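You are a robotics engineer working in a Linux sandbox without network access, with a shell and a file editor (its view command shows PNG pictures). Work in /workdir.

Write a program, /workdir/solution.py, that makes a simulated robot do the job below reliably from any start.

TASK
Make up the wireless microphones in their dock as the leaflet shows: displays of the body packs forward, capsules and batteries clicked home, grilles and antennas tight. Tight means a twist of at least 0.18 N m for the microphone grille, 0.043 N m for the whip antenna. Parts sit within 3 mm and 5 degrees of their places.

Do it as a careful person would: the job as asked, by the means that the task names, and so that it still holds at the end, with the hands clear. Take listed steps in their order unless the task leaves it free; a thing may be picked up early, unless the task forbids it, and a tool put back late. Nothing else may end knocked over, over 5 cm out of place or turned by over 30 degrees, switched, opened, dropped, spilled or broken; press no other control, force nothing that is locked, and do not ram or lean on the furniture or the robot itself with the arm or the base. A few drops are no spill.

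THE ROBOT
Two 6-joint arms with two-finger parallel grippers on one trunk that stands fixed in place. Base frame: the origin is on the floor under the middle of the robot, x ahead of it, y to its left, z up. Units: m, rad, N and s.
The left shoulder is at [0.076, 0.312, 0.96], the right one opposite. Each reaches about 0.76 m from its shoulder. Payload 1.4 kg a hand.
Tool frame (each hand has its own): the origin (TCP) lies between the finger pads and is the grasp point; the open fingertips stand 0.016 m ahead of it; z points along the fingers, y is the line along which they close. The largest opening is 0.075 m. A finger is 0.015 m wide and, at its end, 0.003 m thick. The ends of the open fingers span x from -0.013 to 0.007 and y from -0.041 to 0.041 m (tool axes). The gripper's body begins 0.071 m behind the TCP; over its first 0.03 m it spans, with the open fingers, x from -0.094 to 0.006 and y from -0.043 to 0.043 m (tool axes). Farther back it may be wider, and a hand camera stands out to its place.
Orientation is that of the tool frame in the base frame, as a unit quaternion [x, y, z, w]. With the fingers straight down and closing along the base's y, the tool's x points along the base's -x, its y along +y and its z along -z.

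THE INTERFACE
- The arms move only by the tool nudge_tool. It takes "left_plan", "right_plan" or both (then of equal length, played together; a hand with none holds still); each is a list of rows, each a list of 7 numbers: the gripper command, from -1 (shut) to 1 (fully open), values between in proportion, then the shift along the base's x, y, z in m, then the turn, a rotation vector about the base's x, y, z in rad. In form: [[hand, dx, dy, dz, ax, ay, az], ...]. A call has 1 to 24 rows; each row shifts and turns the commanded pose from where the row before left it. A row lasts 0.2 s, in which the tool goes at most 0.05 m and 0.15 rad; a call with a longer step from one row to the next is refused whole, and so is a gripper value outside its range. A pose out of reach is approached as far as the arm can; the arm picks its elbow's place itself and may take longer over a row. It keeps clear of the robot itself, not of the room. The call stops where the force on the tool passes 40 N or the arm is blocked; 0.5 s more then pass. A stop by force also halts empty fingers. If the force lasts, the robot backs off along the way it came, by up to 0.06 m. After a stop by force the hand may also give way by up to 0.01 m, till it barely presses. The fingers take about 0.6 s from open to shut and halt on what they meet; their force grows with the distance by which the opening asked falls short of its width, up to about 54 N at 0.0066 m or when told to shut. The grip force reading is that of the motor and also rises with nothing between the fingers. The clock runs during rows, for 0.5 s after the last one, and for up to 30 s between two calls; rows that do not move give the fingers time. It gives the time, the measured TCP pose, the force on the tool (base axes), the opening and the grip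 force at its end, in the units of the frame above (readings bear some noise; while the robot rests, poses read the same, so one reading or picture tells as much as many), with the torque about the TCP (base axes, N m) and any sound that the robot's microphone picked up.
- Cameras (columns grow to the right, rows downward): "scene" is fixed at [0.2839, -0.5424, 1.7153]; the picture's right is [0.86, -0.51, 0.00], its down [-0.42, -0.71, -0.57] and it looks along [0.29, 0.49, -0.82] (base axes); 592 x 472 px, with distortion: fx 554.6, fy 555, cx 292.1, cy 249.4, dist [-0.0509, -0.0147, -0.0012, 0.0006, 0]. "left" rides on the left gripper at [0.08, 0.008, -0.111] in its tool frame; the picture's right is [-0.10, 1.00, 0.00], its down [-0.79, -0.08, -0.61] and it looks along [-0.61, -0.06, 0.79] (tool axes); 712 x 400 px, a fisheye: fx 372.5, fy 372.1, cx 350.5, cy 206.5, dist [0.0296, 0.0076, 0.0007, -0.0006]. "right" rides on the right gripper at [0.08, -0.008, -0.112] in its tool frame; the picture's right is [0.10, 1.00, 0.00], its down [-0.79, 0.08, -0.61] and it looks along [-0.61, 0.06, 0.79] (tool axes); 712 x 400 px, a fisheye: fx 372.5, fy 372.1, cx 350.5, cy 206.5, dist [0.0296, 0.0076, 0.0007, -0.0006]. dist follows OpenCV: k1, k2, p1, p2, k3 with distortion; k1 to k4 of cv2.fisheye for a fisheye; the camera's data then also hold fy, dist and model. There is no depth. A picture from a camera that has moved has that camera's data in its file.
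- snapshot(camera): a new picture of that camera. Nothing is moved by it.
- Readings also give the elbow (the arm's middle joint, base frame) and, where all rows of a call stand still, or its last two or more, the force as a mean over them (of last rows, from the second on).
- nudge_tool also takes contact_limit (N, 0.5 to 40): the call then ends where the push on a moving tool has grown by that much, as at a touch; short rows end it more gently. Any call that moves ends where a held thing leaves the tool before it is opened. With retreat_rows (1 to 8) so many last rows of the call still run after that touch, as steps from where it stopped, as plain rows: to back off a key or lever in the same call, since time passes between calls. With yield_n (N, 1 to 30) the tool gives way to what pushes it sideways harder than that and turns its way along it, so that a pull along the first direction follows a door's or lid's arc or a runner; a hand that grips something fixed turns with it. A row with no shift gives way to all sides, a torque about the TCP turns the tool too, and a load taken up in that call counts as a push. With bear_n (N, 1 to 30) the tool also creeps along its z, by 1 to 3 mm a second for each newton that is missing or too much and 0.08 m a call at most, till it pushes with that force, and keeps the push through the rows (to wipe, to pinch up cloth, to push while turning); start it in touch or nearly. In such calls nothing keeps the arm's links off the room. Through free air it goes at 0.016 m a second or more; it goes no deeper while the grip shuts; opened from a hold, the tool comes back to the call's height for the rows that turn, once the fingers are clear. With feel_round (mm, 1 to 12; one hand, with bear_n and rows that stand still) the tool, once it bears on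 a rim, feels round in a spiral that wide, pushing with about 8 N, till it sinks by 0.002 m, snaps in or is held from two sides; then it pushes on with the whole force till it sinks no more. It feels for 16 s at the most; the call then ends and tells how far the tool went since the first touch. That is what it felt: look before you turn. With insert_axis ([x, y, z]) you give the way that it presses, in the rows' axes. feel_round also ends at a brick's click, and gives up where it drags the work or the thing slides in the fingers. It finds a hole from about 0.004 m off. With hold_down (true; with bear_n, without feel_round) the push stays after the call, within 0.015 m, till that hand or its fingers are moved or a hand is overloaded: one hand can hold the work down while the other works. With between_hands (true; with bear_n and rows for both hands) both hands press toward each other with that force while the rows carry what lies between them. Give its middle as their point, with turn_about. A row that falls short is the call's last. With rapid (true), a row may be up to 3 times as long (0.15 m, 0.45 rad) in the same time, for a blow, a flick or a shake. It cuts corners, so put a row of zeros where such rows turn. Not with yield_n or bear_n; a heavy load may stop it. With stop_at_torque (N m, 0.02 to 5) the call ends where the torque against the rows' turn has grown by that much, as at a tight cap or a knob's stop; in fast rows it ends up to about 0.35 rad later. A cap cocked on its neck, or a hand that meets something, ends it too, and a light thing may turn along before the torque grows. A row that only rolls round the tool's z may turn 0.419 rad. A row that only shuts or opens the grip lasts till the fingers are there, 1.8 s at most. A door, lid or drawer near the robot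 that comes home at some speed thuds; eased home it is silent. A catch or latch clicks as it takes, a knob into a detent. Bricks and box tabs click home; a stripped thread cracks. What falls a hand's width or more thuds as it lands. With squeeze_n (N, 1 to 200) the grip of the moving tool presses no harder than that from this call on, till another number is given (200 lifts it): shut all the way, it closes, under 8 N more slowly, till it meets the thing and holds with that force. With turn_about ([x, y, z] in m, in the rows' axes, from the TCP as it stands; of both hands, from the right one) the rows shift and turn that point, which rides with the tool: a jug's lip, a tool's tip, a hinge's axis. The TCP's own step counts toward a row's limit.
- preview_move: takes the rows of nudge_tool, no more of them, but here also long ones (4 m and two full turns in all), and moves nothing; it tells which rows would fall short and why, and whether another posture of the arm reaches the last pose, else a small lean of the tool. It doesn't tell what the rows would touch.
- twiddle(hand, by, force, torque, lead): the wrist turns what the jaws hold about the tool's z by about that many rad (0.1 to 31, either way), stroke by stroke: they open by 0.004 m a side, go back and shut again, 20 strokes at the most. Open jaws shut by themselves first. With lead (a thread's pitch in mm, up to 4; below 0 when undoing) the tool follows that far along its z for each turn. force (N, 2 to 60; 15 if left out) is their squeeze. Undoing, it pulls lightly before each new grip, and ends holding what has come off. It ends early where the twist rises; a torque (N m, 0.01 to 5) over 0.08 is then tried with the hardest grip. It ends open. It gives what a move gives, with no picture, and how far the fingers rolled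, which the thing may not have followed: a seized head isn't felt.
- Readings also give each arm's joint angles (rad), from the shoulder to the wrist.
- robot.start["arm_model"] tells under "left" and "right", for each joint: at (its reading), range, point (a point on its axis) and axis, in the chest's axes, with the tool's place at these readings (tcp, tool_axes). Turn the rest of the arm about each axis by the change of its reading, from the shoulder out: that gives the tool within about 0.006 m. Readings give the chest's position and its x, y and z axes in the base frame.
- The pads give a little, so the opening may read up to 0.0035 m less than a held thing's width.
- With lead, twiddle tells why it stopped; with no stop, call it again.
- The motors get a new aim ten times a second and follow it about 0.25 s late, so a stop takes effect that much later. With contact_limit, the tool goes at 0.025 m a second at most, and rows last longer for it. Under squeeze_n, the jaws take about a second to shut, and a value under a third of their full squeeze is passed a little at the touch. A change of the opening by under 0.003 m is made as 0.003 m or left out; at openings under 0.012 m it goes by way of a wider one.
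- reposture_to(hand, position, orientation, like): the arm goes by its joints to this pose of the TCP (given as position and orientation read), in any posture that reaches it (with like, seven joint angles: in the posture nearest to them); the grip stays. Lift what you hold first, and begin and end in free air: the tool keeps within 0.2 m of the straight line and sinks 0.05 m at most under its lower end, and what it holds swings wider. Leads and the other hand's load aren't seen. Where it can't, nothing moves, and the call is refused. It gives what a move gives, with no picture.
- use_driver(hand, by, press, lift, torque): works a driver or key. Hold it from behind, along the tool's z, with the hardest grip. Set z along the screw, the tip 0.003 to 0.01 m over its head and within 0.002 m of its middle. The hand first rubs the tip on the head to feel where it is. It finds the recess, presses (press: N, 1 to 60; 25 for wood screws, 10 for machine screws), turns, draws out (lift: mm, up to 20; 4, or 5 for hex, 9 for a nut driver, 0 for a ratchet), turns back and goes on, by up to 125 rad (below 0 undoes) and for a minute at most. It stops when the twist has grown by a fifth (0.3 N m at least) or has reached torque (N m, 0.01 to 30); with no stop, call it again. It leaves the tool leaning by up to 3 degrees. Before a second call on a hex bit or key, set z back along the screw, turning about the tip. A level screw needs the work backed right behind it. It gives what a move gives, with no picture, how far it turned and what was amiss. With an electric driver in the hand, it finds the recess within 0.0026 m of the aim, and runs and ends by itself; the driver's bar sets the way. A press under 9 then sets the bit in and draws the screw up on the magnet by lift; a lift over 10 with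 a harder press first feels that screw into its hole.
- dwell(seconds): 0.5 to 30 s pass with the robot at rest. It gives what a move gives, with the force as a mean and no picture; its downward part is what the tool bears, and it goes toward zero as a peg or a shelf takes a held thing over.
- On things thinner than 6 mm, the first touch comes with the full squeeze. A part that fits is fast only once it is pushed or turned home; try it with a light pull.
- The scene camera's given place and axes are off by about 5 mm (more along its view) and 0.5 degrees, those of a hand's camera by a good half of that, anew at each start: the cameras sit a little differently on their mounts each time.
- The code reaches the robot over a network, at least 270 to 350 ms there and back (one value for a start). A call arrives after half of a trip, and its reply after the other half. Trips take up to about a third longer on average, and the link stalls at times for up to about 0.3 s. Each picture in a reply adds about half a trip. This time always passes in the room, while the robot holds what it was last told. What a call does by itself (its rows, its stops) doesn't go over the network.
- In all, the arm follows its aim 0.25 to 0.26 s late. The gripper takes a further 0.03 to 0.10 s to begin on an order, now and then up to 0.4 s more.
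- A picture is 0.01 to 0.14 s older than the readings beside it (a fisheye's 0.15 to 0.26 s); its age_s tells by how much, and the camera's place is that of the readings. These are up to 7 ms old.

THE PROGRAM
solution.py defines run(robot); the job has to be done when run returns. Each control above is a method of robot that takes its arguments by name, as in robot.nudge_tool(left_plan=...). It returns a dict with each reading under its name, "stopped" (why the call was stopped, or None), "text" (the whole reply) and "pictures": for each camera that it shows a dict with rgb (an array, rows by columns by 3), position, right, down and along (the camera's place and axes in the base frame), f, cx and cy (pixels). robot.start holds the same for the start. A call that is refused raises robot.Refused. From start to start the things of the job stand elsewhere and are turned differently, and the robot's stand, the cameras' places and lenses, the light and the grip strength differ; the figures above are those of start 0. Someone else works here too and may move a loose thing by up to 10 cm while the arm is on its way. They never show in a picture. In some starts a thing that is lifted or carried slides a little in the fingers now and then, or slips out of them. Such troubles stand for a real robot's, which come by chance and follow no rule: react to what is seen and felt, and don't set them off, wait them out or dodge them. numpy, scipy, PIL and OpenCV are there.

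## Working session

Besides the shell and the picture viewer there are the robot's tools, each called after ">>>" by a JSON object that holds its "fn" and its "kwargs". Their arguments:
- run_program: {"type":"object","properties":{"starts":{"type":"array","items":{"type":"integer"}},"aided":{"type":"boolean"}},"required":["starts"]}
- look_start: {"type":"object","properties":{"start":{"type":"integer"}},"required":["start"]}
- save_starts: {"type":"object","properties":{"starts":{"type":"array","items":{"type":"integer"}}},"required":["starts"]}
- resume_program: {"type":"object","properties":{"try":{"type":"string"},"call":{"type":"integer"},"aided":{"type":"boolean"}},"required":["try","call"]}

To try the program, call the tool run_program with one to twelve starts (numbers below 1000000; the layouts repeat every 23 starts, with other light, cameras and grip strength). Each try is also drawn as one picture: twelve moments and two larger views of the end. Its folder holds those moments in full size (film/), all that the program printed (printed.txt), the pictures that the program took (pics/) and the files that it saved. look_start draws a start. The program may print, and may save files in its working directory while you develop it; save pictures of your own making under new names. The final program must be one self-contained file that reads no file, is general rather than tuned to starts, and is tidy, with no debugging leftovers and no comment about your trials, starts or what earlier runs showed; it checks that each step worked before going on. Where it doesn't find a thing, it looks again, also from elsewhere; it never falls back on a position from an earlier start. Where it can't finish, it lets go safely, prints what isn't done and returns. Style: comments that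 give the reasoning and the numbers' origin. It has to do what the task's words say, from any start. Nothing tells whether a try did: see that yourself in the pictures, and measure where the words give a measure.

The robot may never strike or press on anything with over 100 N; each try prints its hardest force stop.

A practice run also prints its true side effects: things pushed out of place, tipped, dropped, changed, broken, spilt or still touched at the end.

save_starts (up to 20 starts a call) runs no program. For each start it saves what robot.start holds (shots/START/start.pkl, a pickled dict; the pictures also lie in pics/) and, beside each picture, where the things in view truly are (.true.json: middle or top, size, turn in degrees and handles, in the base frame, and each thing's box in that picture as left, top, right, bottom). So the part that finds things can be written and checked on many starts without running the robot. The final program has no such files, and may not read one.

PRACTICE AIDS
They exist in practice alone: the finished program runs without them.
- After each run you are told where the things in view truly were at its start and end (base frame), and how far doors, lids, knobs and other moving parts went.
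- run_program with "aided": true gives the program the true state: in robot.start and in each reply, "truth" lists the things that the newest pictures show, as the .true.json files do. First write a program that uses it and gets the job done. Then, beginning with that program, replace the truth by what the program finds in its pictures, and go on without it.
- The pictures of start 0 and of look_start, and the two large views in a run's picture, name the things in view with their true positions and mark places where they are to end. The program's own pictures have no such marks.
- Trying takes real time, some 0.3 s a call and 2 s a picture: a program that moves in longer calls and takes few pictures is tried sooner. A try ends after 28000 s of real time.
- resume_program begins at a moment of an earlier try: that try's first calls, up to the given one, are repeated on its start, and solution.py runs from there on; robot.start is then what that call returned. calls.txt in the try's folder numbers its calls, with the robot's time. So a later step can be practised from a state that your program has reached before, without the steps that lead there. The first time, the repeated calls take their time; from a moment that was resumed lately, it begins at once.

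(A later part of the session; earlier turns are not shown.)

```bash
cd /workdir; tail -15 /tmp/d10.txt; echo ----; tail -15 /tmp/d16.txt; ls runs | head -50; df -h /workdir | tail -1; cat dev/fall.sh; cat dev/build.sh; wc -l src/*
```

```text
L12 cpu 104 t 2255 looks 222: 
----
L19 cpu 88 t 2153 looks 207: 
002_start1
004_start0
005_start15
006_start15
007_start0
007_start17
008_start17
009_start17
010_start17
011_start17
012_start17
017_start17
018_start17
019_start17
020_start17
021_start17
028_start17
029_start17
030_start17
031_start17
032_start17
033_start17
034_start17
035_start17
037_start17
038_start17
039_start23
039_start24
039_start25
039_start26
039_start27
039_start28
039_start29
039_start30
039_start31
039_start32
039_start33
039_start34
041_start50
041_start52
041_start58
041_start59
041_start60
041_start61
041_start62
041_start64
041_start65
041_start66
041_start67
041_start68
/dev/vda        252G  9.3G   72G  12% /
#!/bin/sh
cd /workdir; export OPENBLAS_NUM_THREADS=1
L=${@:-23 24 25 26 27 28 30 31 32 33 34 50 52 58 59 60 61 62 64 65 66 67 68}; L=$(echo $L | tr ' ' '\n'); A=$(echo "$L" | awk 'NR%2'); B=$(echo "$L" | awk 'NR%2==0')
python3 dev/fnd.py $A > /tmp/o1 2>&1 & python3 dev/fnd.py $B > /tmp/o2 2>&1; wait; cat /tmp/o1 /tmp/o2 | grep -v "^   register" | sort -n | cut -c1-220
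#!/bin/sh
cd /workdir; cat src/[a-y]_*.py dev/dbg.py "$@" > solution.py; python3 -m py_compile solution.py
   164 src/a_geometry.py
   227 src/b_shapes.py
   331 src/c_vision.py
   211 src/c_vision2.py
   328 src/d_arm.py
   413 src/e_sight.py
   195 src/e_world.py
   201 src/f_plan.py
   466 src/g_skills.py
   293 src/h_fitting.py
   237 src/h_making_way.py
   224 src/i_job.py
  3290 total
```

```bash
cd /workdir; cat dev/fnd.py
```

```text
# offline survey replay: python3 dev/fnd.py [-v] starts...
from offline import *
G=load(); globals().update(G)
import builtins,time; print=builtins.print
class Replay:
    def __init__(s,n):
        old=glob.glob(f'/workdir/runs/*_start{n}/survey.pkl')
        if old: s.start,s.out=pickle.load(open(old[-1],'rb'))
        else:
            d=sorted(glob.glob(f'/workdir/runs/*_start{n}'))[0 if int(n)!=40 and int(n)!=49 else -1]; s.start,log=read_log(d); s.out=[]; last=s.start
            for _,name,kw,r,look in log:
                if name!='snapshot': last=r
                elif len(s.out)<10: s.out.append(dict(camera=kw['camera'],picture=pickle.load(open(f'{d}/ov/{look:03d}.pkl','rb'))['picture'],reply=last,lean=[np.zeros(6)]*2))
        s.truth=Fake(int(n)%23).truth
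    def snapshot(s,camera): return {'pictures':{camera:s.now['picture']}}
def errors(w,truth):
    """per thing error after the best rigid alignment in the plane"""
    pairs=[]
    for t in w.things:
        c=[x for x in truth if TRUE_SHAPES.get(x['name']) is t.shape]
        if c: pairs.append((t,min(c,key=lambda x:np.linalg.norm(x['centre']-t.middle))))
    if not pairs: return []
    P=np.array([t.middle[:2] for t,_ in pairs]); Q=np.array([x['centre'][:2] for _,x in pairs]); ok=np.linalg.norm(P-Q,axis=1)<.04
    if ok.sum()>=3:
        a=(P-P[ok].mean(0))@[1,1j]; b=(Q-Q[ok].mean(0))@[1,1j]; r=np.sum((b*a.conj())[ok]); r/=abs(r); e=abs(a*r-b); dy=np.angle(r)
    else: e=np.linalg.norm(P-Q,axis=1); dy=0
    out=[]
    for (t,x),d in zip(pairs,e):
        flag=''
        if t.shape in (DOCK,HOLDER,BLACK_PACK,BEIGE_PACK):
            y=wrap(np.arctan2(t.T[1,0],t.T[0,0])+dy-x['yaw']*DEG)/DEG
            if t.shape is HOLDER: y=(y+90)%180-90
            if abs(y)>4: flag+=' yaw%+.0f'%y
        if t.shape is HANDLE:
            y=wrap(np.arctan2(t.T[1,2],t.T[0,2])+dy-(x['yaw']+90)*DEG)/DEG
            if abs(y)>4: flag+=' yaw%+.0f'%y
        tilt=angle_between(t.T[:3,2],UP)/DEG
        if abs(tilt-x['tilt'])>15 or abs(t.middle[2]-x['centre'][2])>.005: flag+=' tilt%.0f/%.0f'%(tilt,x['tilt'])
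        out.append((t,d*1e3,flag))
    return out
def draw(w,view):
    im=view.rgb.copy()
    bodies=[(t.shape,t.T) for t in w.things]
    if bodies:
        e=Edges(view,bodies+[b for a in w.arms for b in a.bodies()],range(len(bodies)),2.)
        if len(e.owner):
            for u in view.project(e.points(bodies)): cv2.circle(im,(int(u[0]*8),int(u[1]*8)),4,(255,0,255),-1,cv2.LINE_8,3)
    return cv2.resize(im,(640,360),interpolation=cv2.INTER_AREA)
def replay(n,verbose=False,hook=None):
    r=Replay(n); w=World(r); ims=[]; t0=time.process_time()
    for k,o in enumerate(r.out if len(r.out)!=9 or r.out[1]["reply"]["left_joint angles"][0]>0 else [r.out[i] for i in (0,2,3,4,1,6,7,8,5)]):
        r.now=o
        for a,l in zip(w.arms,o['lean']): a.take(o['reply'] if 'left_position' in o['reply'] else o['moved']); a.lean=l
        arm={a.side:a for a in w.arms}.get(o['camera'])
        seen=w.look(arm)
        if hook: hook(w,seen,o)
        if verbose:
            print(k,o['camera'],'%.1fs'%(time.process_time()-t0),'lost',[t.name for t in w.lost],'| off',['%s %.0f%s'%(t.name,d,f) for t,d,f in errors(w,r.truth) if d>6 or f],'| poor',['%s %.0f/%.2f'%(t.name,*v) for t,v in seen.items() if v[0]>5 and v[1]<.55])
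            ims.append(draw(w,w.view))
    E=errors(w,r.truth)
    print(n,'%.0fs'%(time.process_time()-t0),'rms %.1f'%np.sqrt(np.mean([d*d for _,d,_ in E if d<10])),'lost',[t.name for t in w.lost],'off',['%s %.0f%s'%(t.name,d,f) for t,d,f in E if d>3 or f],flush=True)
    if verbose: cv2.imwrite('/workdir/view/a.png',np.vstack([np.hstack(ims[-9:][i:i+3]) for i in range(0,9,3)])[...,::-1])
    return w
if __name__=='__main__':
    for n in sys.argv[1:]:
        if n!='-v': replay(n,'-v' in sys.argv)
```

```bash
cd /workdir; export OPENBLAS_NUM_THREADS=1 PYTHONPATH=$PYTHONPATH:dev; (python3 dev/fnd.py -v 32 > /tmp/f32.txt 2>&1; cp view/a.png view/f32.png) ; python3 dev/fnd.py -v 67 > /tmp/f67.txt 2>&1; cut -c1-420 /tmp/f32.txt | grep -v "^   reg"; cut -c1-420 /tmp/f67.txt | grep -v "^   reg"; sed -n 1,40p dev/offline.py
```

```text
0 scene 7.4s lost ['leaflet', 'holder', 'capsule', 'grille', 'antenna', 'battery', 'antenna', 'battery'] | off ['beige pack 2 yaw+6', 'black pack 1 yaw-4'] | poor []
1 left 13.8s lost ['leaflet', 'holder', 'capsule', 'grille', 'antenna', 'battery', 'antenna', 'battery'] | off ['beige pack 3 yaw+4', 'black pack 3 yaw-4'] | poor ['handle 72/0.39']
2 left 19.3s lost ['leaflet', 'holder', 'capsule', 'grille', 'antenna', 'battery', 'antenna', 'battery'] | off ['beige pack 3 yaw+4', 'black pack 4 yaw-4'] | poor []
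3 left 23.5s lost ['leaflet', 'grille', 'battery'] | off ['beige pack 3 yaw+4', 'black pack 4 yaw-4'] | poor []
4 left 24.1s lost ['leaflet', 'grille', 'battery'] | off ['beige pack 3 yaw+4', 'black pack 4 yaw-4'] | poor []
5 right 27.7s lost ['leaflet', 'grille', 'battery'] | off [] | poor ['capsule 12/0.49']
6 right 29.3s lost ['leaflet'] | off [] | poor []
7 right 30.2s lost ['leaflet'] | off [] | poor []
8 right 30.5s lost ['leaflet'] | off [] | poor []
32 31s rms 1.1 lost ['leaflet'] off []
0 scene 5.5s lost ['leaflet', 'holder', 'black pack', 'beige pack', 'capsule', 'grille', 'antenna', 'battery', 'capsule', 'grille', 'antenna', 'battery'] | off [] | poor []
1 scene 7.2s lost ['holder', 'black pack', 'beige pack', 'capsule', 'grille', 'antenna', 'battery', 'grille', 'antenna', 'battery'] | off ['capsule 7'] | poor []
2 left 9.5s lost ['holder', 'capsule', 'grille', 'antenna', 'battery', 'grille', 'antenna', 'battery'] | off ['black pack 639 yaw+45', 'beige pack 6 yaw-16'] | poor []
3 left 12.7s lost ['holder', 'grille', 'antenna', 'battery', 'grille', 'antenna', 'battery', 'capsule'] | off ['beige pack 3 yaw-10', 'black pack 656 yaw+44'] | poor []
4 left 15.6s lost ['holder', 'antenna', 'antenna'] | off ['beige pack 3 yaw-9', 'black pack 657 yaw+44', 'battery 120'] | poor ['black pack 77/0.44']
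5 left 15.9s lost ['holder', 'antenna', 'antenna'] | off ['beige pack 3 yaw-9', 'black pack 657 yaw+44', 'battery 120'] | poor []
6 right 17.6s lost [] | off ['beige pack 1 yaw-8', 'black pack 656 yaw+44', 'battery 119'] | poor ['battery 61/0.53']
7 right 18.1s lost [] | off ['beige pack 1 yaw-8', 'black pack 656 yaw+44', 'battery 119'] | poor []
8 right 18.9s lost [] | off ['beige pack 1 yaw-7', 'black pack 656 yaw+45', 'battery 119'] | poor ['black pack 27/0.09']
9 right 19.0s lost [] | off ['beige pack 1 yaw-7', 'black pack 656 yaw+45', 'battery 119'] | poor []
67 19s rms 0.9 lost [] off ['beige pack 1 yaw-7', 'black pack 656 yaw+45', 'battery 119']
# offline world from a saved start
import sys,pickle,json,glob
sys.path[:0]=['dev']
def load(*extra):
    G={}
    src=''.join(open(f).read() for f in sorted(glob.glob('/workdir/src/[a-y]_*.py'))+['/workdir/dev/dbg.py',*extra])
    open('/tmp/all.py','w').write(src); exec(compile(src,'/tmp/all.py','exec'),G); G['World'].look=G['_look']; return G
def read_log(d):
    f=open(d+'/log.pkl','rb'); out=[]
    while True:
        try: out.append(pickle.load(f))
        except (EOFError,pickle.UnpicklingError): return out[0],out[1:]
class Tape:
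    """Plays a run's replies back, whatever is asked."""
    class Refused(Exception): pass
    def __init__(s,run,at=0):
        s.d=sorted(glob.glob(f'/workdir/runs/{run}*'))[-1]; s.start,log=read_log(s.d); s.log=[e for e in log if e[0]>at]
    def __getattr__(s,name):
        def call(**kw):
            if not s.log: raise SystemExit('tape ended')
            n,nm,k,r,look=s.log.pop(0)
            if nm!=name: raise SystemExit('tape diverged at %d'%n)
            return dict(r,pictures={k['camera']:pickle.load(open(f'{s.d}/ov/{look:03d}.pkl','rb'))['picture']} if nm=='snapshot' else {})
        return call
class Fake:
    class Refused(Exception): pass
    def __init__(s,n):
        s.start=pickle.load(open(f'/workdir/shots/{n}/start.pkl','rb'))
        s.truth=[t for c in ('scene','left','right') for t in json.load(open(f'/workdir/shots/{n}/pics/000_{c}.true.json'))['things']]
```

```bash
cd /workdir; cat src/e_sight.py
```

```text
# ----------------------------------------------------------------------------
# What lies where, as seen
# ----------------------------------------------------------------------------
# The robot's shelf, column, mast and turntables, measured in the scene pictures.
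TRUNK = Shape('trunk', [brick((-80, 160), (-470, 470), (850, 900), HAND_COLOUR), tube(90, 0, 860, HAND_COLOUR),
                        tube(35, 900, 1500, HAND_COLOUR, at=(-20, 0))]
              + [tube(40, 900, 1000, HAND_COLOUR, at=base[:2] / MM) for base in BASE.values()])
# The leaflet is an A3 card that leans back by 28 degrees over a flat foot; its face looks along -y.
PAPER = (200, 197, 188)
LEAFLET = Shape('leaflet', [Solid([(x, y + back, z) for x in (-210, 210) for y, z in ((0, 0), (140, 263)) for back in (0, 2)],
                                  PAPER, tapered=True), brick((-210, 210), (0, 193), (0, 1), PAPER)], mottled=True)
LARGE = [LEAFLET, DOCK, HOLDER]
STOCK = LARGE + [RED_RING, BLUE_RING, BLACK_PACK, BEIGE_PACK] + 2 * [HANDLE, CAPSULE, GRILLE, ANTENNA, BATTERY]

RESTING = spread_of((1.0, 1.0, 0.05), (0.05, 0.05, 1.0))  # on the table: free only to slide and turn
REACH, CELL = 0.8, 0.01
CELLS = np.stack(np.meshgrid(np.arange(0, 1.2, CELL), np.arange(-1, 1, CELL), TABLE_Z), -1)[:, :, 0]


def reach_to(points):
    """How far points are, in plan, from the nearer arm's turntable."""
    return np.hypot(points[..., 0] - BASE['left'][0], np.abs(points[..., 1]) - BASE['left'][1])


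def telling(view, thing):
    """Whether a picture can tell how a thing lies. It can't at a grazing angle, nor of a pack that is seen edge-on."""
    sight = unit(view.eye - thing.middle)
    return angle_between(sight, UP) < 68 * DEG and (thing.shape not in PACKS or abs(sight @ thing.T[:3, 1]) > 0.2)


class Thing(Frame):
    def __init__(self, estimate, shape):
        super().__init__(estimate, None, np.eye(4), RESTING, shape)
        self.name, self.seat = shape.name, None
        self.freedom, self.pivot = RESTING, None
        self.grain = np.inf  # of the last picture in which its colours were matched; inf while its pose is in doubt
        self.fell = False
        self.slide = None  # the spread by which it may slide in a hand or a seat

    def rest_on(self, parent, local, freedom, pivot=None):
        """Set the pose, with the spread by which the thing can move there."""
        self.freedom, self.pivot = freedom, pivot
        self.put(parent, local, freedom, pivot)

    def move_to(self, T):
        self.origin = self.origin @ inverse(self.T) @ T

    def shake(self, share):
        """Allow for a move by this share of its freedom. However often they are shaken, a seat keeps its part about
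        its axis, and the pads keep flat sides square to them."""
        keep = np.sqrt(max(1 - share ** 2, 0))
        if self.seat and self.parent:
            self.estimate.fade(self.slot, np.array([keep, keep, 1, keep, keep, keep]), 0)
        elif isinstance(self.parent, Arm) and self.shape not in ROUND:
            self.estimate.fade(self.slot, np.array([1, keep, 1, keep, 1, keep]), 0)
        self.loosen(share * self.freedom, self.pivot)

    def jolt(self, share):
        """A push on a part may have shifted all that it sits on."""
        self.shake(share)
        if isinstance(self.parent, Thing):
            self.parent.jolt(share)

    def rides_on(self, frame):
        return self.parent is frame or (isinstance(self.parent, Thing) and self.parent.rides_on(frame))

    @property
    def loose(self):
        return self.parent is None or self.parent.shape is HOLDER

    @property
    def root(self):
        """The loose thing that carries this one."""
        return self if self.loose or not isinstance(self.parent, Thing) else self.parent.root

    @property
    def middle(self):
        return place(self.T, self.shape.centre)


class Sight:
    def __init__(self, robot):
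        self.robot, self.estimate, self.rng = robot, Estimate(), np.random.default_rng(0)
        self.arms = [Arm(robot, side, self.estimate) for side in BASE]
        self.arms[0].partner, self.arms[1].partner = self.arms[::-1]
        self.fingers = {arm: [Frame(self.estimate, arm, np.eye(4), spread_of(0.2, 0.1), f) for f in FINGERS]
                        for arm in self.arms}
        self.scene = Frame(self.estimate, None, camera_pose(robot.start['pictures']['scene']), spread_of(6, 0.5))
        self.things, self.lost = [], [Thing(self.estimate, shape) for shape in STOCK]
        # Cells of the table that were seen with nothing on them: ever, and in the present search.
        self.bare, self.searched = np.zeros((2,) + CELLS.shape[:2], bool)

    def all(self, shape):
        return [thing for thing in self.things if thing.shape is shape]

    def forget(self, thing):
        if thing in self.things:
            self.things.remove(thing)
            self.lost.append(thing)
        self.searched[:] = False

    def in_view(self, view, thing):
        corners = thing.shape.centre + thing.shape.size / 2 * np.array([[0, 0, 0], *np.eye(3), *-np.eye(3)])
        return view.shows(view.project(place(thing.T, corners))).any()

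    def look(self, arm=None):
        """Take a picture with an arm's camera, else the scene camera, and bring all that is known up to date.

        Gives (edge length, share found) for each thing in view.
        """
        name, camera = (arm.side, arm.camera) if arm else ('scene', self.scene)
        picture = self.robot.snapshot(camera=name)['pictures'][name]
        if arm:
            arm.set_read(camera_pose(picture) @ inverse(arm.mount))  # the same reading with more digits
            for frame, sign in zip(self.fingers[arm], (-1, 1)):
                frame.put(arm, shift(0, sign * arm.width / 2, 0), spread_of((0.2, 0.6, 0.2), 0.1))
        view = self.view = View(picture, camera.T)
        canvas, things = Canvas(view), [thing for thing in self.things if self.in_view(view, thing)]
        for thing in things:
            thing.shake(0.12)
        seen = self.align(canvas, camera, things)
        if seen is None:
            return {}
        self.chart(canvas)
        for thing in {t.root for t in things if t.root.loose}:
            length, share = np.array([seen[t] for t in things if t.root is thing]).T
            if length @ (0.4 - share) > 3:
                thing.grain = np.inf
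        # Edges only polish a pose. Colours tell where a thing has gone, or which way round it lies, so they
        # are asked again when its edges fit poorly or it shows far larger than before, if the view can tell.
        doubted = [t for t in things if t.loose and seen[t][0] > 5 and telling(view, t)
                   and (seen[t][1] < 0.6 or max(view.grain(t.middle), 0.008 * t.shape.radius) < 0.85 * t.grain)]
        if (doubted or self.lost) and self.bare.sum() > 100:
            seen.update(self.fit(view, camera, self.find(canvas, camera, doubted, seen)))
        return {thing: seen[thing] for thing in self.things if thing in seen}

    def align(self, canvas, camera, things):
        """Fit the estimate to a picture; gives None if that can't be used.

        Where most edges are missed, the hand may be farther from its readings than was allowed for. That is tried too.
        """
        estimate, arm, trials = self.estimate, camera.parent, []
        x, cov = estimate.x, estimate.cov
        for doubt in (0, 1, 2) if arm else (0,):
            estimate.x, estimate.cov = x.copy(), cov.copy()
            canvas.view.T = camera.T
            if doubt:
                estimate.loosen(arm.play, doubt * spread_of(2.5, 0.8))
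            usable = self.register(canvas, camera, things)
            seen = self.fit(canvas.view, camera, things + self.fingers.get(arm, [])) if usable else None
            length, share = np.array([(20, 0.7 * usable)] + [seen[t] for t in things if usable and not t.rides_on(arm or camera)]).T
            trials.append((np.average(share, weights=length) - 0.08 * bool(doubt), seen, estimate.x, estimate.cov))
            if trials[-1][0] > 0.6:
                break
        _, seen, estimate.x, estimate.cov = max(trials, key=lambda trial: trial[0])
        if len(trials) > 1: print('   align', np.array([t[0] for t in trials]) * 100, estimate.x[arm.play] * 1e3)  # DEV
        canvas.view.T = camera.T
        return seen

    def pin(self, view, camera, thing, pixel, noise):
        """Take it that a thing's middle is seen at this pixel."""
        view.T = camera.T
        H = view.rates(thing.middle[None])[0] @ (thing.rates() - camera.rates())
        self.estimate.observe(H, H @ self.estimate.x + pixel - view.project(thing.middle), [noise] * 2)
        view.T = camera.T

    def register(self, canvas, camera, things):
        """Where the picture may be off by more than edges can bridge, first bring the things onto their colours.

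        Such errors are mostly the camera's, so they shift all things together in a few ways. These are searched.
        Gives whether the picture can be used: one that shows only scraps of what is known would fit anywhere.
        """
        view, seeing = canvas.view, camera.rates()
        things = [t for t in things if not t.rides_on(camera.parent or camera) and view.shows(view.project(t.middle))]
        if not things:
            return True
        values, vectors = np.linalg.eigh(self.estimate.cov)
        twists = [(t.rates() - seeing) @ vectors * np.sqrt(np.maximum(values, 0)) for t in things]
        middles = np.array([t.middle for t in things])
        ways, sizes, modes = np.linalg.svd(np.vstack(view.rates(middles) @ twists), full_matrices=False)
        doubt = np.median(np.linalg.norm((ways * sizes).reshape(len(things), -1), axis=1))  # pixels
        if doubt < 7:
            return True
        self.hide_robot(canvas, camera)
        dabs = [[a[0] for a in canvas.dabs(t.shape, t.T[None], 60)[:3]] + [swatches(t.shape)[3][:60]] for t in things]
        points, area, distance, tints = map(np.concatenate, zip(*dabs))
        pixels, owner = view.project(points), np.repeat(np.arange(len(things)), 60)
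        shifts = view.rates(points) @ (twists @ modes[:6].T)[owner]
        area *= render(view.eye, unit(points - view.eye), [(t.shape, t.T) for t in things])[2] == owner
        # Small things pin a picture as well as large ones do.
        area /= np.sqrt(np.bincount(owner, area) + 50)[owner]
        mottled = np.array([t.shape.mottled for t in things])[owner]

        def rate(tries):
            at, in_picture = canvas.under(pixels + np.einsum('ndk,...k->...nd', shifts, tries))
            shown = area * in_picture * (distance < canvas.depth[at])
            return shown * canvas.gain(at, misfit(canvas.tints[at], tints), mottled), shown

        tries, best = self.rng.normal(size=(1500, shifts.shape[2])), None
        for step in (0.5, 0.3, 0.15, 0.08, 0.04):
            order = np.argsort(0.5 * np.sum(tries ** 2, 1) - in_batches(lambda some: rate(some)[0].sum(1), 100, tries))
            best = tries[order[0]]
            tries = np.vstack([best, np.repeat(tries[order[:20]], 25, 0) + step * self.rng.normal(size=(500, len(best)))])
        gains, shown = rate(best)
        matched = np.bincount(owner, gains) > 0.3 * np.bincount(owner, area) + 0.1
        print('   register %.0f of %.0f, %d of %d, doubt %.0f' % (gains.sum(), shown.sum(), matched.sum(), len(things), doubt))  # DEV
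        if gains.sum() < max(0.4 * shown.sum(), 1.6 * doubt):
            return doubt < 14
        pixels = view.project(middles) + (ways[:, :6] * sizes[:6] @ best).reshape(-1, 2)
        for k in np.nonzero(matched)[0]:
            self.pin(view, camera, things[k], pixels[k], 3 + 0.1 * things[k].shape.radius / view.grain(middles[k]))
        return True

    def screens(self, view, frames):
        """All the other bodies that may hide these frames."""
        screens = [(t.shape, t.T) for t in self.things if t not in frames and self.in_view(view, t)] + [(TRUNK, np.eye(4))]
        for arm in self.arms:
            screens += arm.bodies()[:1] if self.fingers[arm][0] in frames else arm.bodies()
        return screens

    def fit(self, view, camera, frames):
        """Fit the estimate to the picture's edges.

        A thing that fits poorly may have been nudged or caught on a wrong edge, so it gets a second try with
        more play. Whatever still isn't where it should be is left out, and the rest fitted again.
        """
        estimate, seen, retried = self.estimate, {}, False
        start, screens = estimate.x.copy(), self.screens(view, frames)
        while frames:
            cov, length, agreed = fit_edges(view, camera, frames, screens)
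            seen.update(zip(frames, zip(length, agreed)))
            poor = [f for f in frames if isinstance(f, Thing) and seen[f][0] > 15 and seen[f][1] < 0.6]
            wrong = [f for f in frames if seen[f][0] > 0 and seen[f][1] < 0.45]
            if not wrong and (retried or not poor):
                estimate.cov = cov
                break
            estimate.x = start.copy()
            if poor and not retried:
                for thing in poor:
                    thing.shake(2.5)
            else:
                screens += [(f.shape, f.T) for f in wrong]
                frames = [f for f in frames if f not in wrong]
            retried = True
        view.T = camera.T
        return seen

    def chart(self, canvas):
        """Note the cells of the table that show its colour."""
        at, in_picture = canvas.under(canvas.view.project(CELLS))
        green = (in_picture & (canvas.table[at] < 4)).astype(np.uint8)
        self.searched |= cv2.morphologyEx(green, cv2.MORPH_OPEN, np.ones((3, 3))) > 0
        self.bare |= self.searched

    def hide_robot(self, canvas, camera):
        if canvas.depth.min() > 0:
            for arm in self.arms:
                own = arm.camera is camera
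                hand = [canvas.covered(*body)[0] for body in arm.bodies()]
                links = [canvas.within(centre, radius + 0.01) for centre, radius in zip(*arm.balls())]
                canvas.blank(np.concatenate(hand + links[11 * own:]), 8)
            canvas.blank(canvas.covered(TRUNK, np.eye(4))[0], 6)

    def guesses(self, canvas, thing, outline):
        """Likely poses of a thing, as (odds, pose, parent). One that isn't lost is sought only round its place."""
        shape, near = thing.shape, np.inf if thing in self.lost else thing.shape.radius

        def allowed(xy):
            reached = reach_to(xy) < REACH + 0.5 * (shape is LEAFLET)
            return reached & inside(outline, xy, -0.05) & (np.linalg.norm(xy - thing.middle[:2], axis=1) < near)

        # Antennas come in their holder, and only batteries come on any of their faces.
        rests = RESTS.get(shape, [UPRIGHT]) + FALLS.get(shape, []) * (thing.fell or shape is BATTERY)
        guesses = [(1.0 if rest is rests[0] else 0.8, T, None) for rest in rests if thing.fell or shape is not ANTENNA
                   for T in canvas.search(shape, rest, allowed, self.rng)]
        for holder in self.all(HOLDER) if shape is ANTENNA else []:
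            holes = holder.T @ ANTENNA_HOLES
            guesses += [(1.5, T, holder) for T in holes[allowed(holes[:, :2, 3])]]
        return guesses

    def offers(self, canvas, thing, guesses):
        """The guesses that the colours bear out, with their evidence."""
        shape, offers = thing.shape, []
        ratings = canvas.rate(shape, np.reshape([T for _, T, _ in guesses], (-1, 4, 4)))
        for (odds, T, parent), rating in zip(guesses, map(Rating._make, zip(*ratings))):
            # Much of the tall leaflet stands against the floor, where nothing can be told.
            if (rating.shown > (0.25 if shape is LEAFLET else 0.5) and rating.match > (0.45 if shape.mottled else 0.6)
                    and rating.evidence > max(0.2 * rating.size, 10)):
                offers.append((odds * rating.evidence, odds, T, parent))
        return sorted(offers, key=lambda offer: -offer[0])

    def polish(self, canvas, thing, offers):
        """Of these offers, turned and slid, the one whose edges and colours agree best: (pose, parent) or None.

        The pose that the thing has had so far competes too, and has to be clearly beaten.
        """
        shape, screens, trials = thing.shape, self.screens(canvas.view, [thing]), []

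        def attempt(odds, T, parent):
            play = spread_of(0.4, 0.7) if parent else RESTING * 4 + np.array([1, 1, 0, 0, 0, 0]) * 0.02 * shape.radius
            T, _, agreed = fit_alone(canvas.view, shape, T, play, screens)
            trials.append((odds * agreed * canvas.rate(shape, T[None]).evidence[0], odds, T, parent, agreed))

        for _, odds, T, parent in offers:
            middle = place(T, shape.centre)
            upright = shape in ROUND and T[2, 2] ** 2 > 0.9
            for angle in [0] if upright else [0, np.pi] + [k * np.pi + a for k in (0, 1) for a in (-0.4, 0.4)] * (shape not in ROUND):
                attempt(odds, shift(middle) @ rot_z(angle) @ shift(-middle) @ T, parent)
        if thing in self.things:
            attempt(1.1 * offers[0][1], thing.T, thing.parent)
        # Long edges agree however far a thing is slid along them.
        _, odds, T, parent, _ = max(trials, key=lambda trial: trial[0])
        if shape in (DOCK, HOLDER, HANDLE):
            for step in (-0.3, -0.17, -0.08, 0.08, 0.17, 0.3):
                attempt(odds, shift(step * shape.radius * unit(T[:3, shape.size.argmax()] * [1, 1, 0])) @ T, parent)
        return next(((T, parent) for _, _, T, parent, agreed in sorted(trials, key=lambda trial: -trial[0])
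                     if agreed > 0.55 and canvas.stands_free(shape, T) > 0.7), None)

    def retrace(self, arm, thing, length, share):
        """Seek, in the last picture, a thing that has slid in its seat or in the hand by more than edges can bridge.

        Its present pose, with that `share` of so much edge found, has to be clearly beaten. Gives the share afterwards.
        """
        def possible(poses):
            return (shape.distance(place(inverse(poses) @ parent.T, [PAD]))[..., 0] < 8 * MM) | (parent not in self.arms)

        def merit(T, length, agreed):
            # Both measures add up to 1.5 for a true pose and 0.8 by chance. A short outline may match anywhere, and turns are rare.
            return np.sqrt(length) * (agreed + canvas.outlined(shape, T, T[None])[0] - 0.8) - 4 * np.linalg.norm(gap(T, thing.T)[3:])

        view, shape, parent = self.view, thing.shape, thing.parent
        slides = thing.slide * self.rng.standard_t(4, (2500, 6))
        if parent in self.arms:
            slides[:, :3] -= self.rng.triangular(-0.015, 0.01, 0.045, (2500, 1)) * parent.T[2, :3] * [1, 0, 1]  # mostly it sinks
        about = shift(place(thing.local, shape.centre) if thing.pivot is None else thing.pivot)
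        poses = parent.T @ about @ np.array([small_move(d) for d in slides]) @ inverse(about) @ thing.local
        canvas, screens, found = Canvas(view), self.screens(view, [thing]), None
        for body in screens:
            at, depth = canvas.covered(*body)
            canvas.depth.flat[at] = depth
        evidence = np.where(possible(poses), canvas.outlined(shape, thing.T, poses), -np.inf)
        pixels, to_beat = view.project(place(poses, shape.skin[::10])), max(merit(thing.T, length, share), 0) + 2
        for _ in range(10):
            best = evidence.argmax()
            T, length, agreed = fit_alone(view, shape, poses[best], spread_of(1.0, 2.5), screens)
            if agreed > 0.5 and possible(T) and (rating := merit(T, length, agreed)) > to_beat:
                found, to_beat = T, rating
            evidence[np.abs(pixels - pixels[best]).max((1, 2)) < 6] = -np.inf
        if found is None:
            return share
        slide = gap(inverse(parent.T) @ found, thing.origin) * (thing.slide > 0)
        print('   retrace', thing.name, '%.2f -> %.1f' % (share, to_beat), gap(inverse(parent.T) @ found, thing.local) * 1e3)  # DEV
        thing.rest_on(parent, moved(thing.origin, slide), thing.freedom, thing.pivot)
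        thing.loosen(0.3 * thing.slide, thing.pivot)
        return self.fit(view, arm.camera, [t for t in self.things if self.in_view(view, t)] + self.fingers[arm]).get(thing, (0, 0))[1]

    def find(self, canvas, camera, doubted, seen):
        """Look for lost and doubted things. Gives those that got a new pose.

        The thing with most evidence goes first and takes its pixels from the others.
        """
        view, outline, found = canvas.view, CELLS[self.bare][:, :2], []
        self.hide_robot(canvas, camera)
        canvas.keep_to(outline)
        for thing in self.things:
            if thing not in doubted:
                canvas.paint(thing.shape, thing.T)
        for thing in list(doubted):
            rating = canvas.rate(thing.shape, thing.T[None])
            if rating.shown > 0.5 and (rating.bare > 0.5 or (rating.shown > 0.85 and seen[thing][1] < 0.4)):
                doubted.remove(thing)
                self.forget(thing)
            # A part of a long thing would fit as well farther along it.
            elif rating.shown < (0.85 if thing.shape is DOCK or (thing.shape in LARGE and seen[thing][1] > 0.6) else 0.5):
                doubted.remove(thing)
                canvas.paint(thing.shape, thing.T)
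                if rating.bare > 0.12 and rating.size > 1000:
                    print('   bare', thing.name, rating)  # DEV
                    thing.grain = np.inf
        for large in (True, False):
            sought = {t: self.guesses(canvas, t, outline) for t in doubted + self.lost if (t.shape in LARGE) == large}
            while sought := {t: guesses for t, guesses in sought.items() if guesses}:
                offers = {t: self.offers(canvas, t, guesses) for t, guesses in sought.items()}
                thing = max(offers, key=lambda t: offers[t][0][0] if offers[t] else 0)
                if not offers[thing]:
                    break
                best = [offer for offer in offers[thing][:3] if offer[0] > 0.7 * offers[thing][0][0]]
                result = self.polish(canvas, thing, best)
                if result is None:
                    sought[thing] = [guess for guess in sought[thing] if not any(guess[1] is offer[2] for offer in best)]
                    continue
                if not (thing in doubted and seen[thing][1] > 0.6
                        and same_pose(thing.shape, result[0], thing.T, MM + 2 * view.grain(thing.middle))):
                    self.settle(view, camera, thing, *result)
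                    found.append(thing)
                whole = thing.shape not in LARGE or canvas.rate(thing.shape, thing.T[None]).shown > 0.85
                thing.grain = view.grain(thing.middle) if whole and telling(view, thing) else np.inf
                canvas.paint(thing.shape, thing.T)
                del sought[thing]
        return found

    def settle(self, view, camera, thing, T, parent):
        if thing in self.lost:
            self.lost.remove(thing)
            self.things.append(thing)
        if parent:
            thing.rest_on(parent, inverse(parent.T) @ T, spread_of(0.4, 0.7), np.zeros(3))
        else:
            thing.rest_on(None, T, RESTING)
            thing.loosen(spread_of((200, 200, 0), (0, 0, 3)))
            self.pin(view, camera, thing, view.project(thing.middle), 1.5)
```

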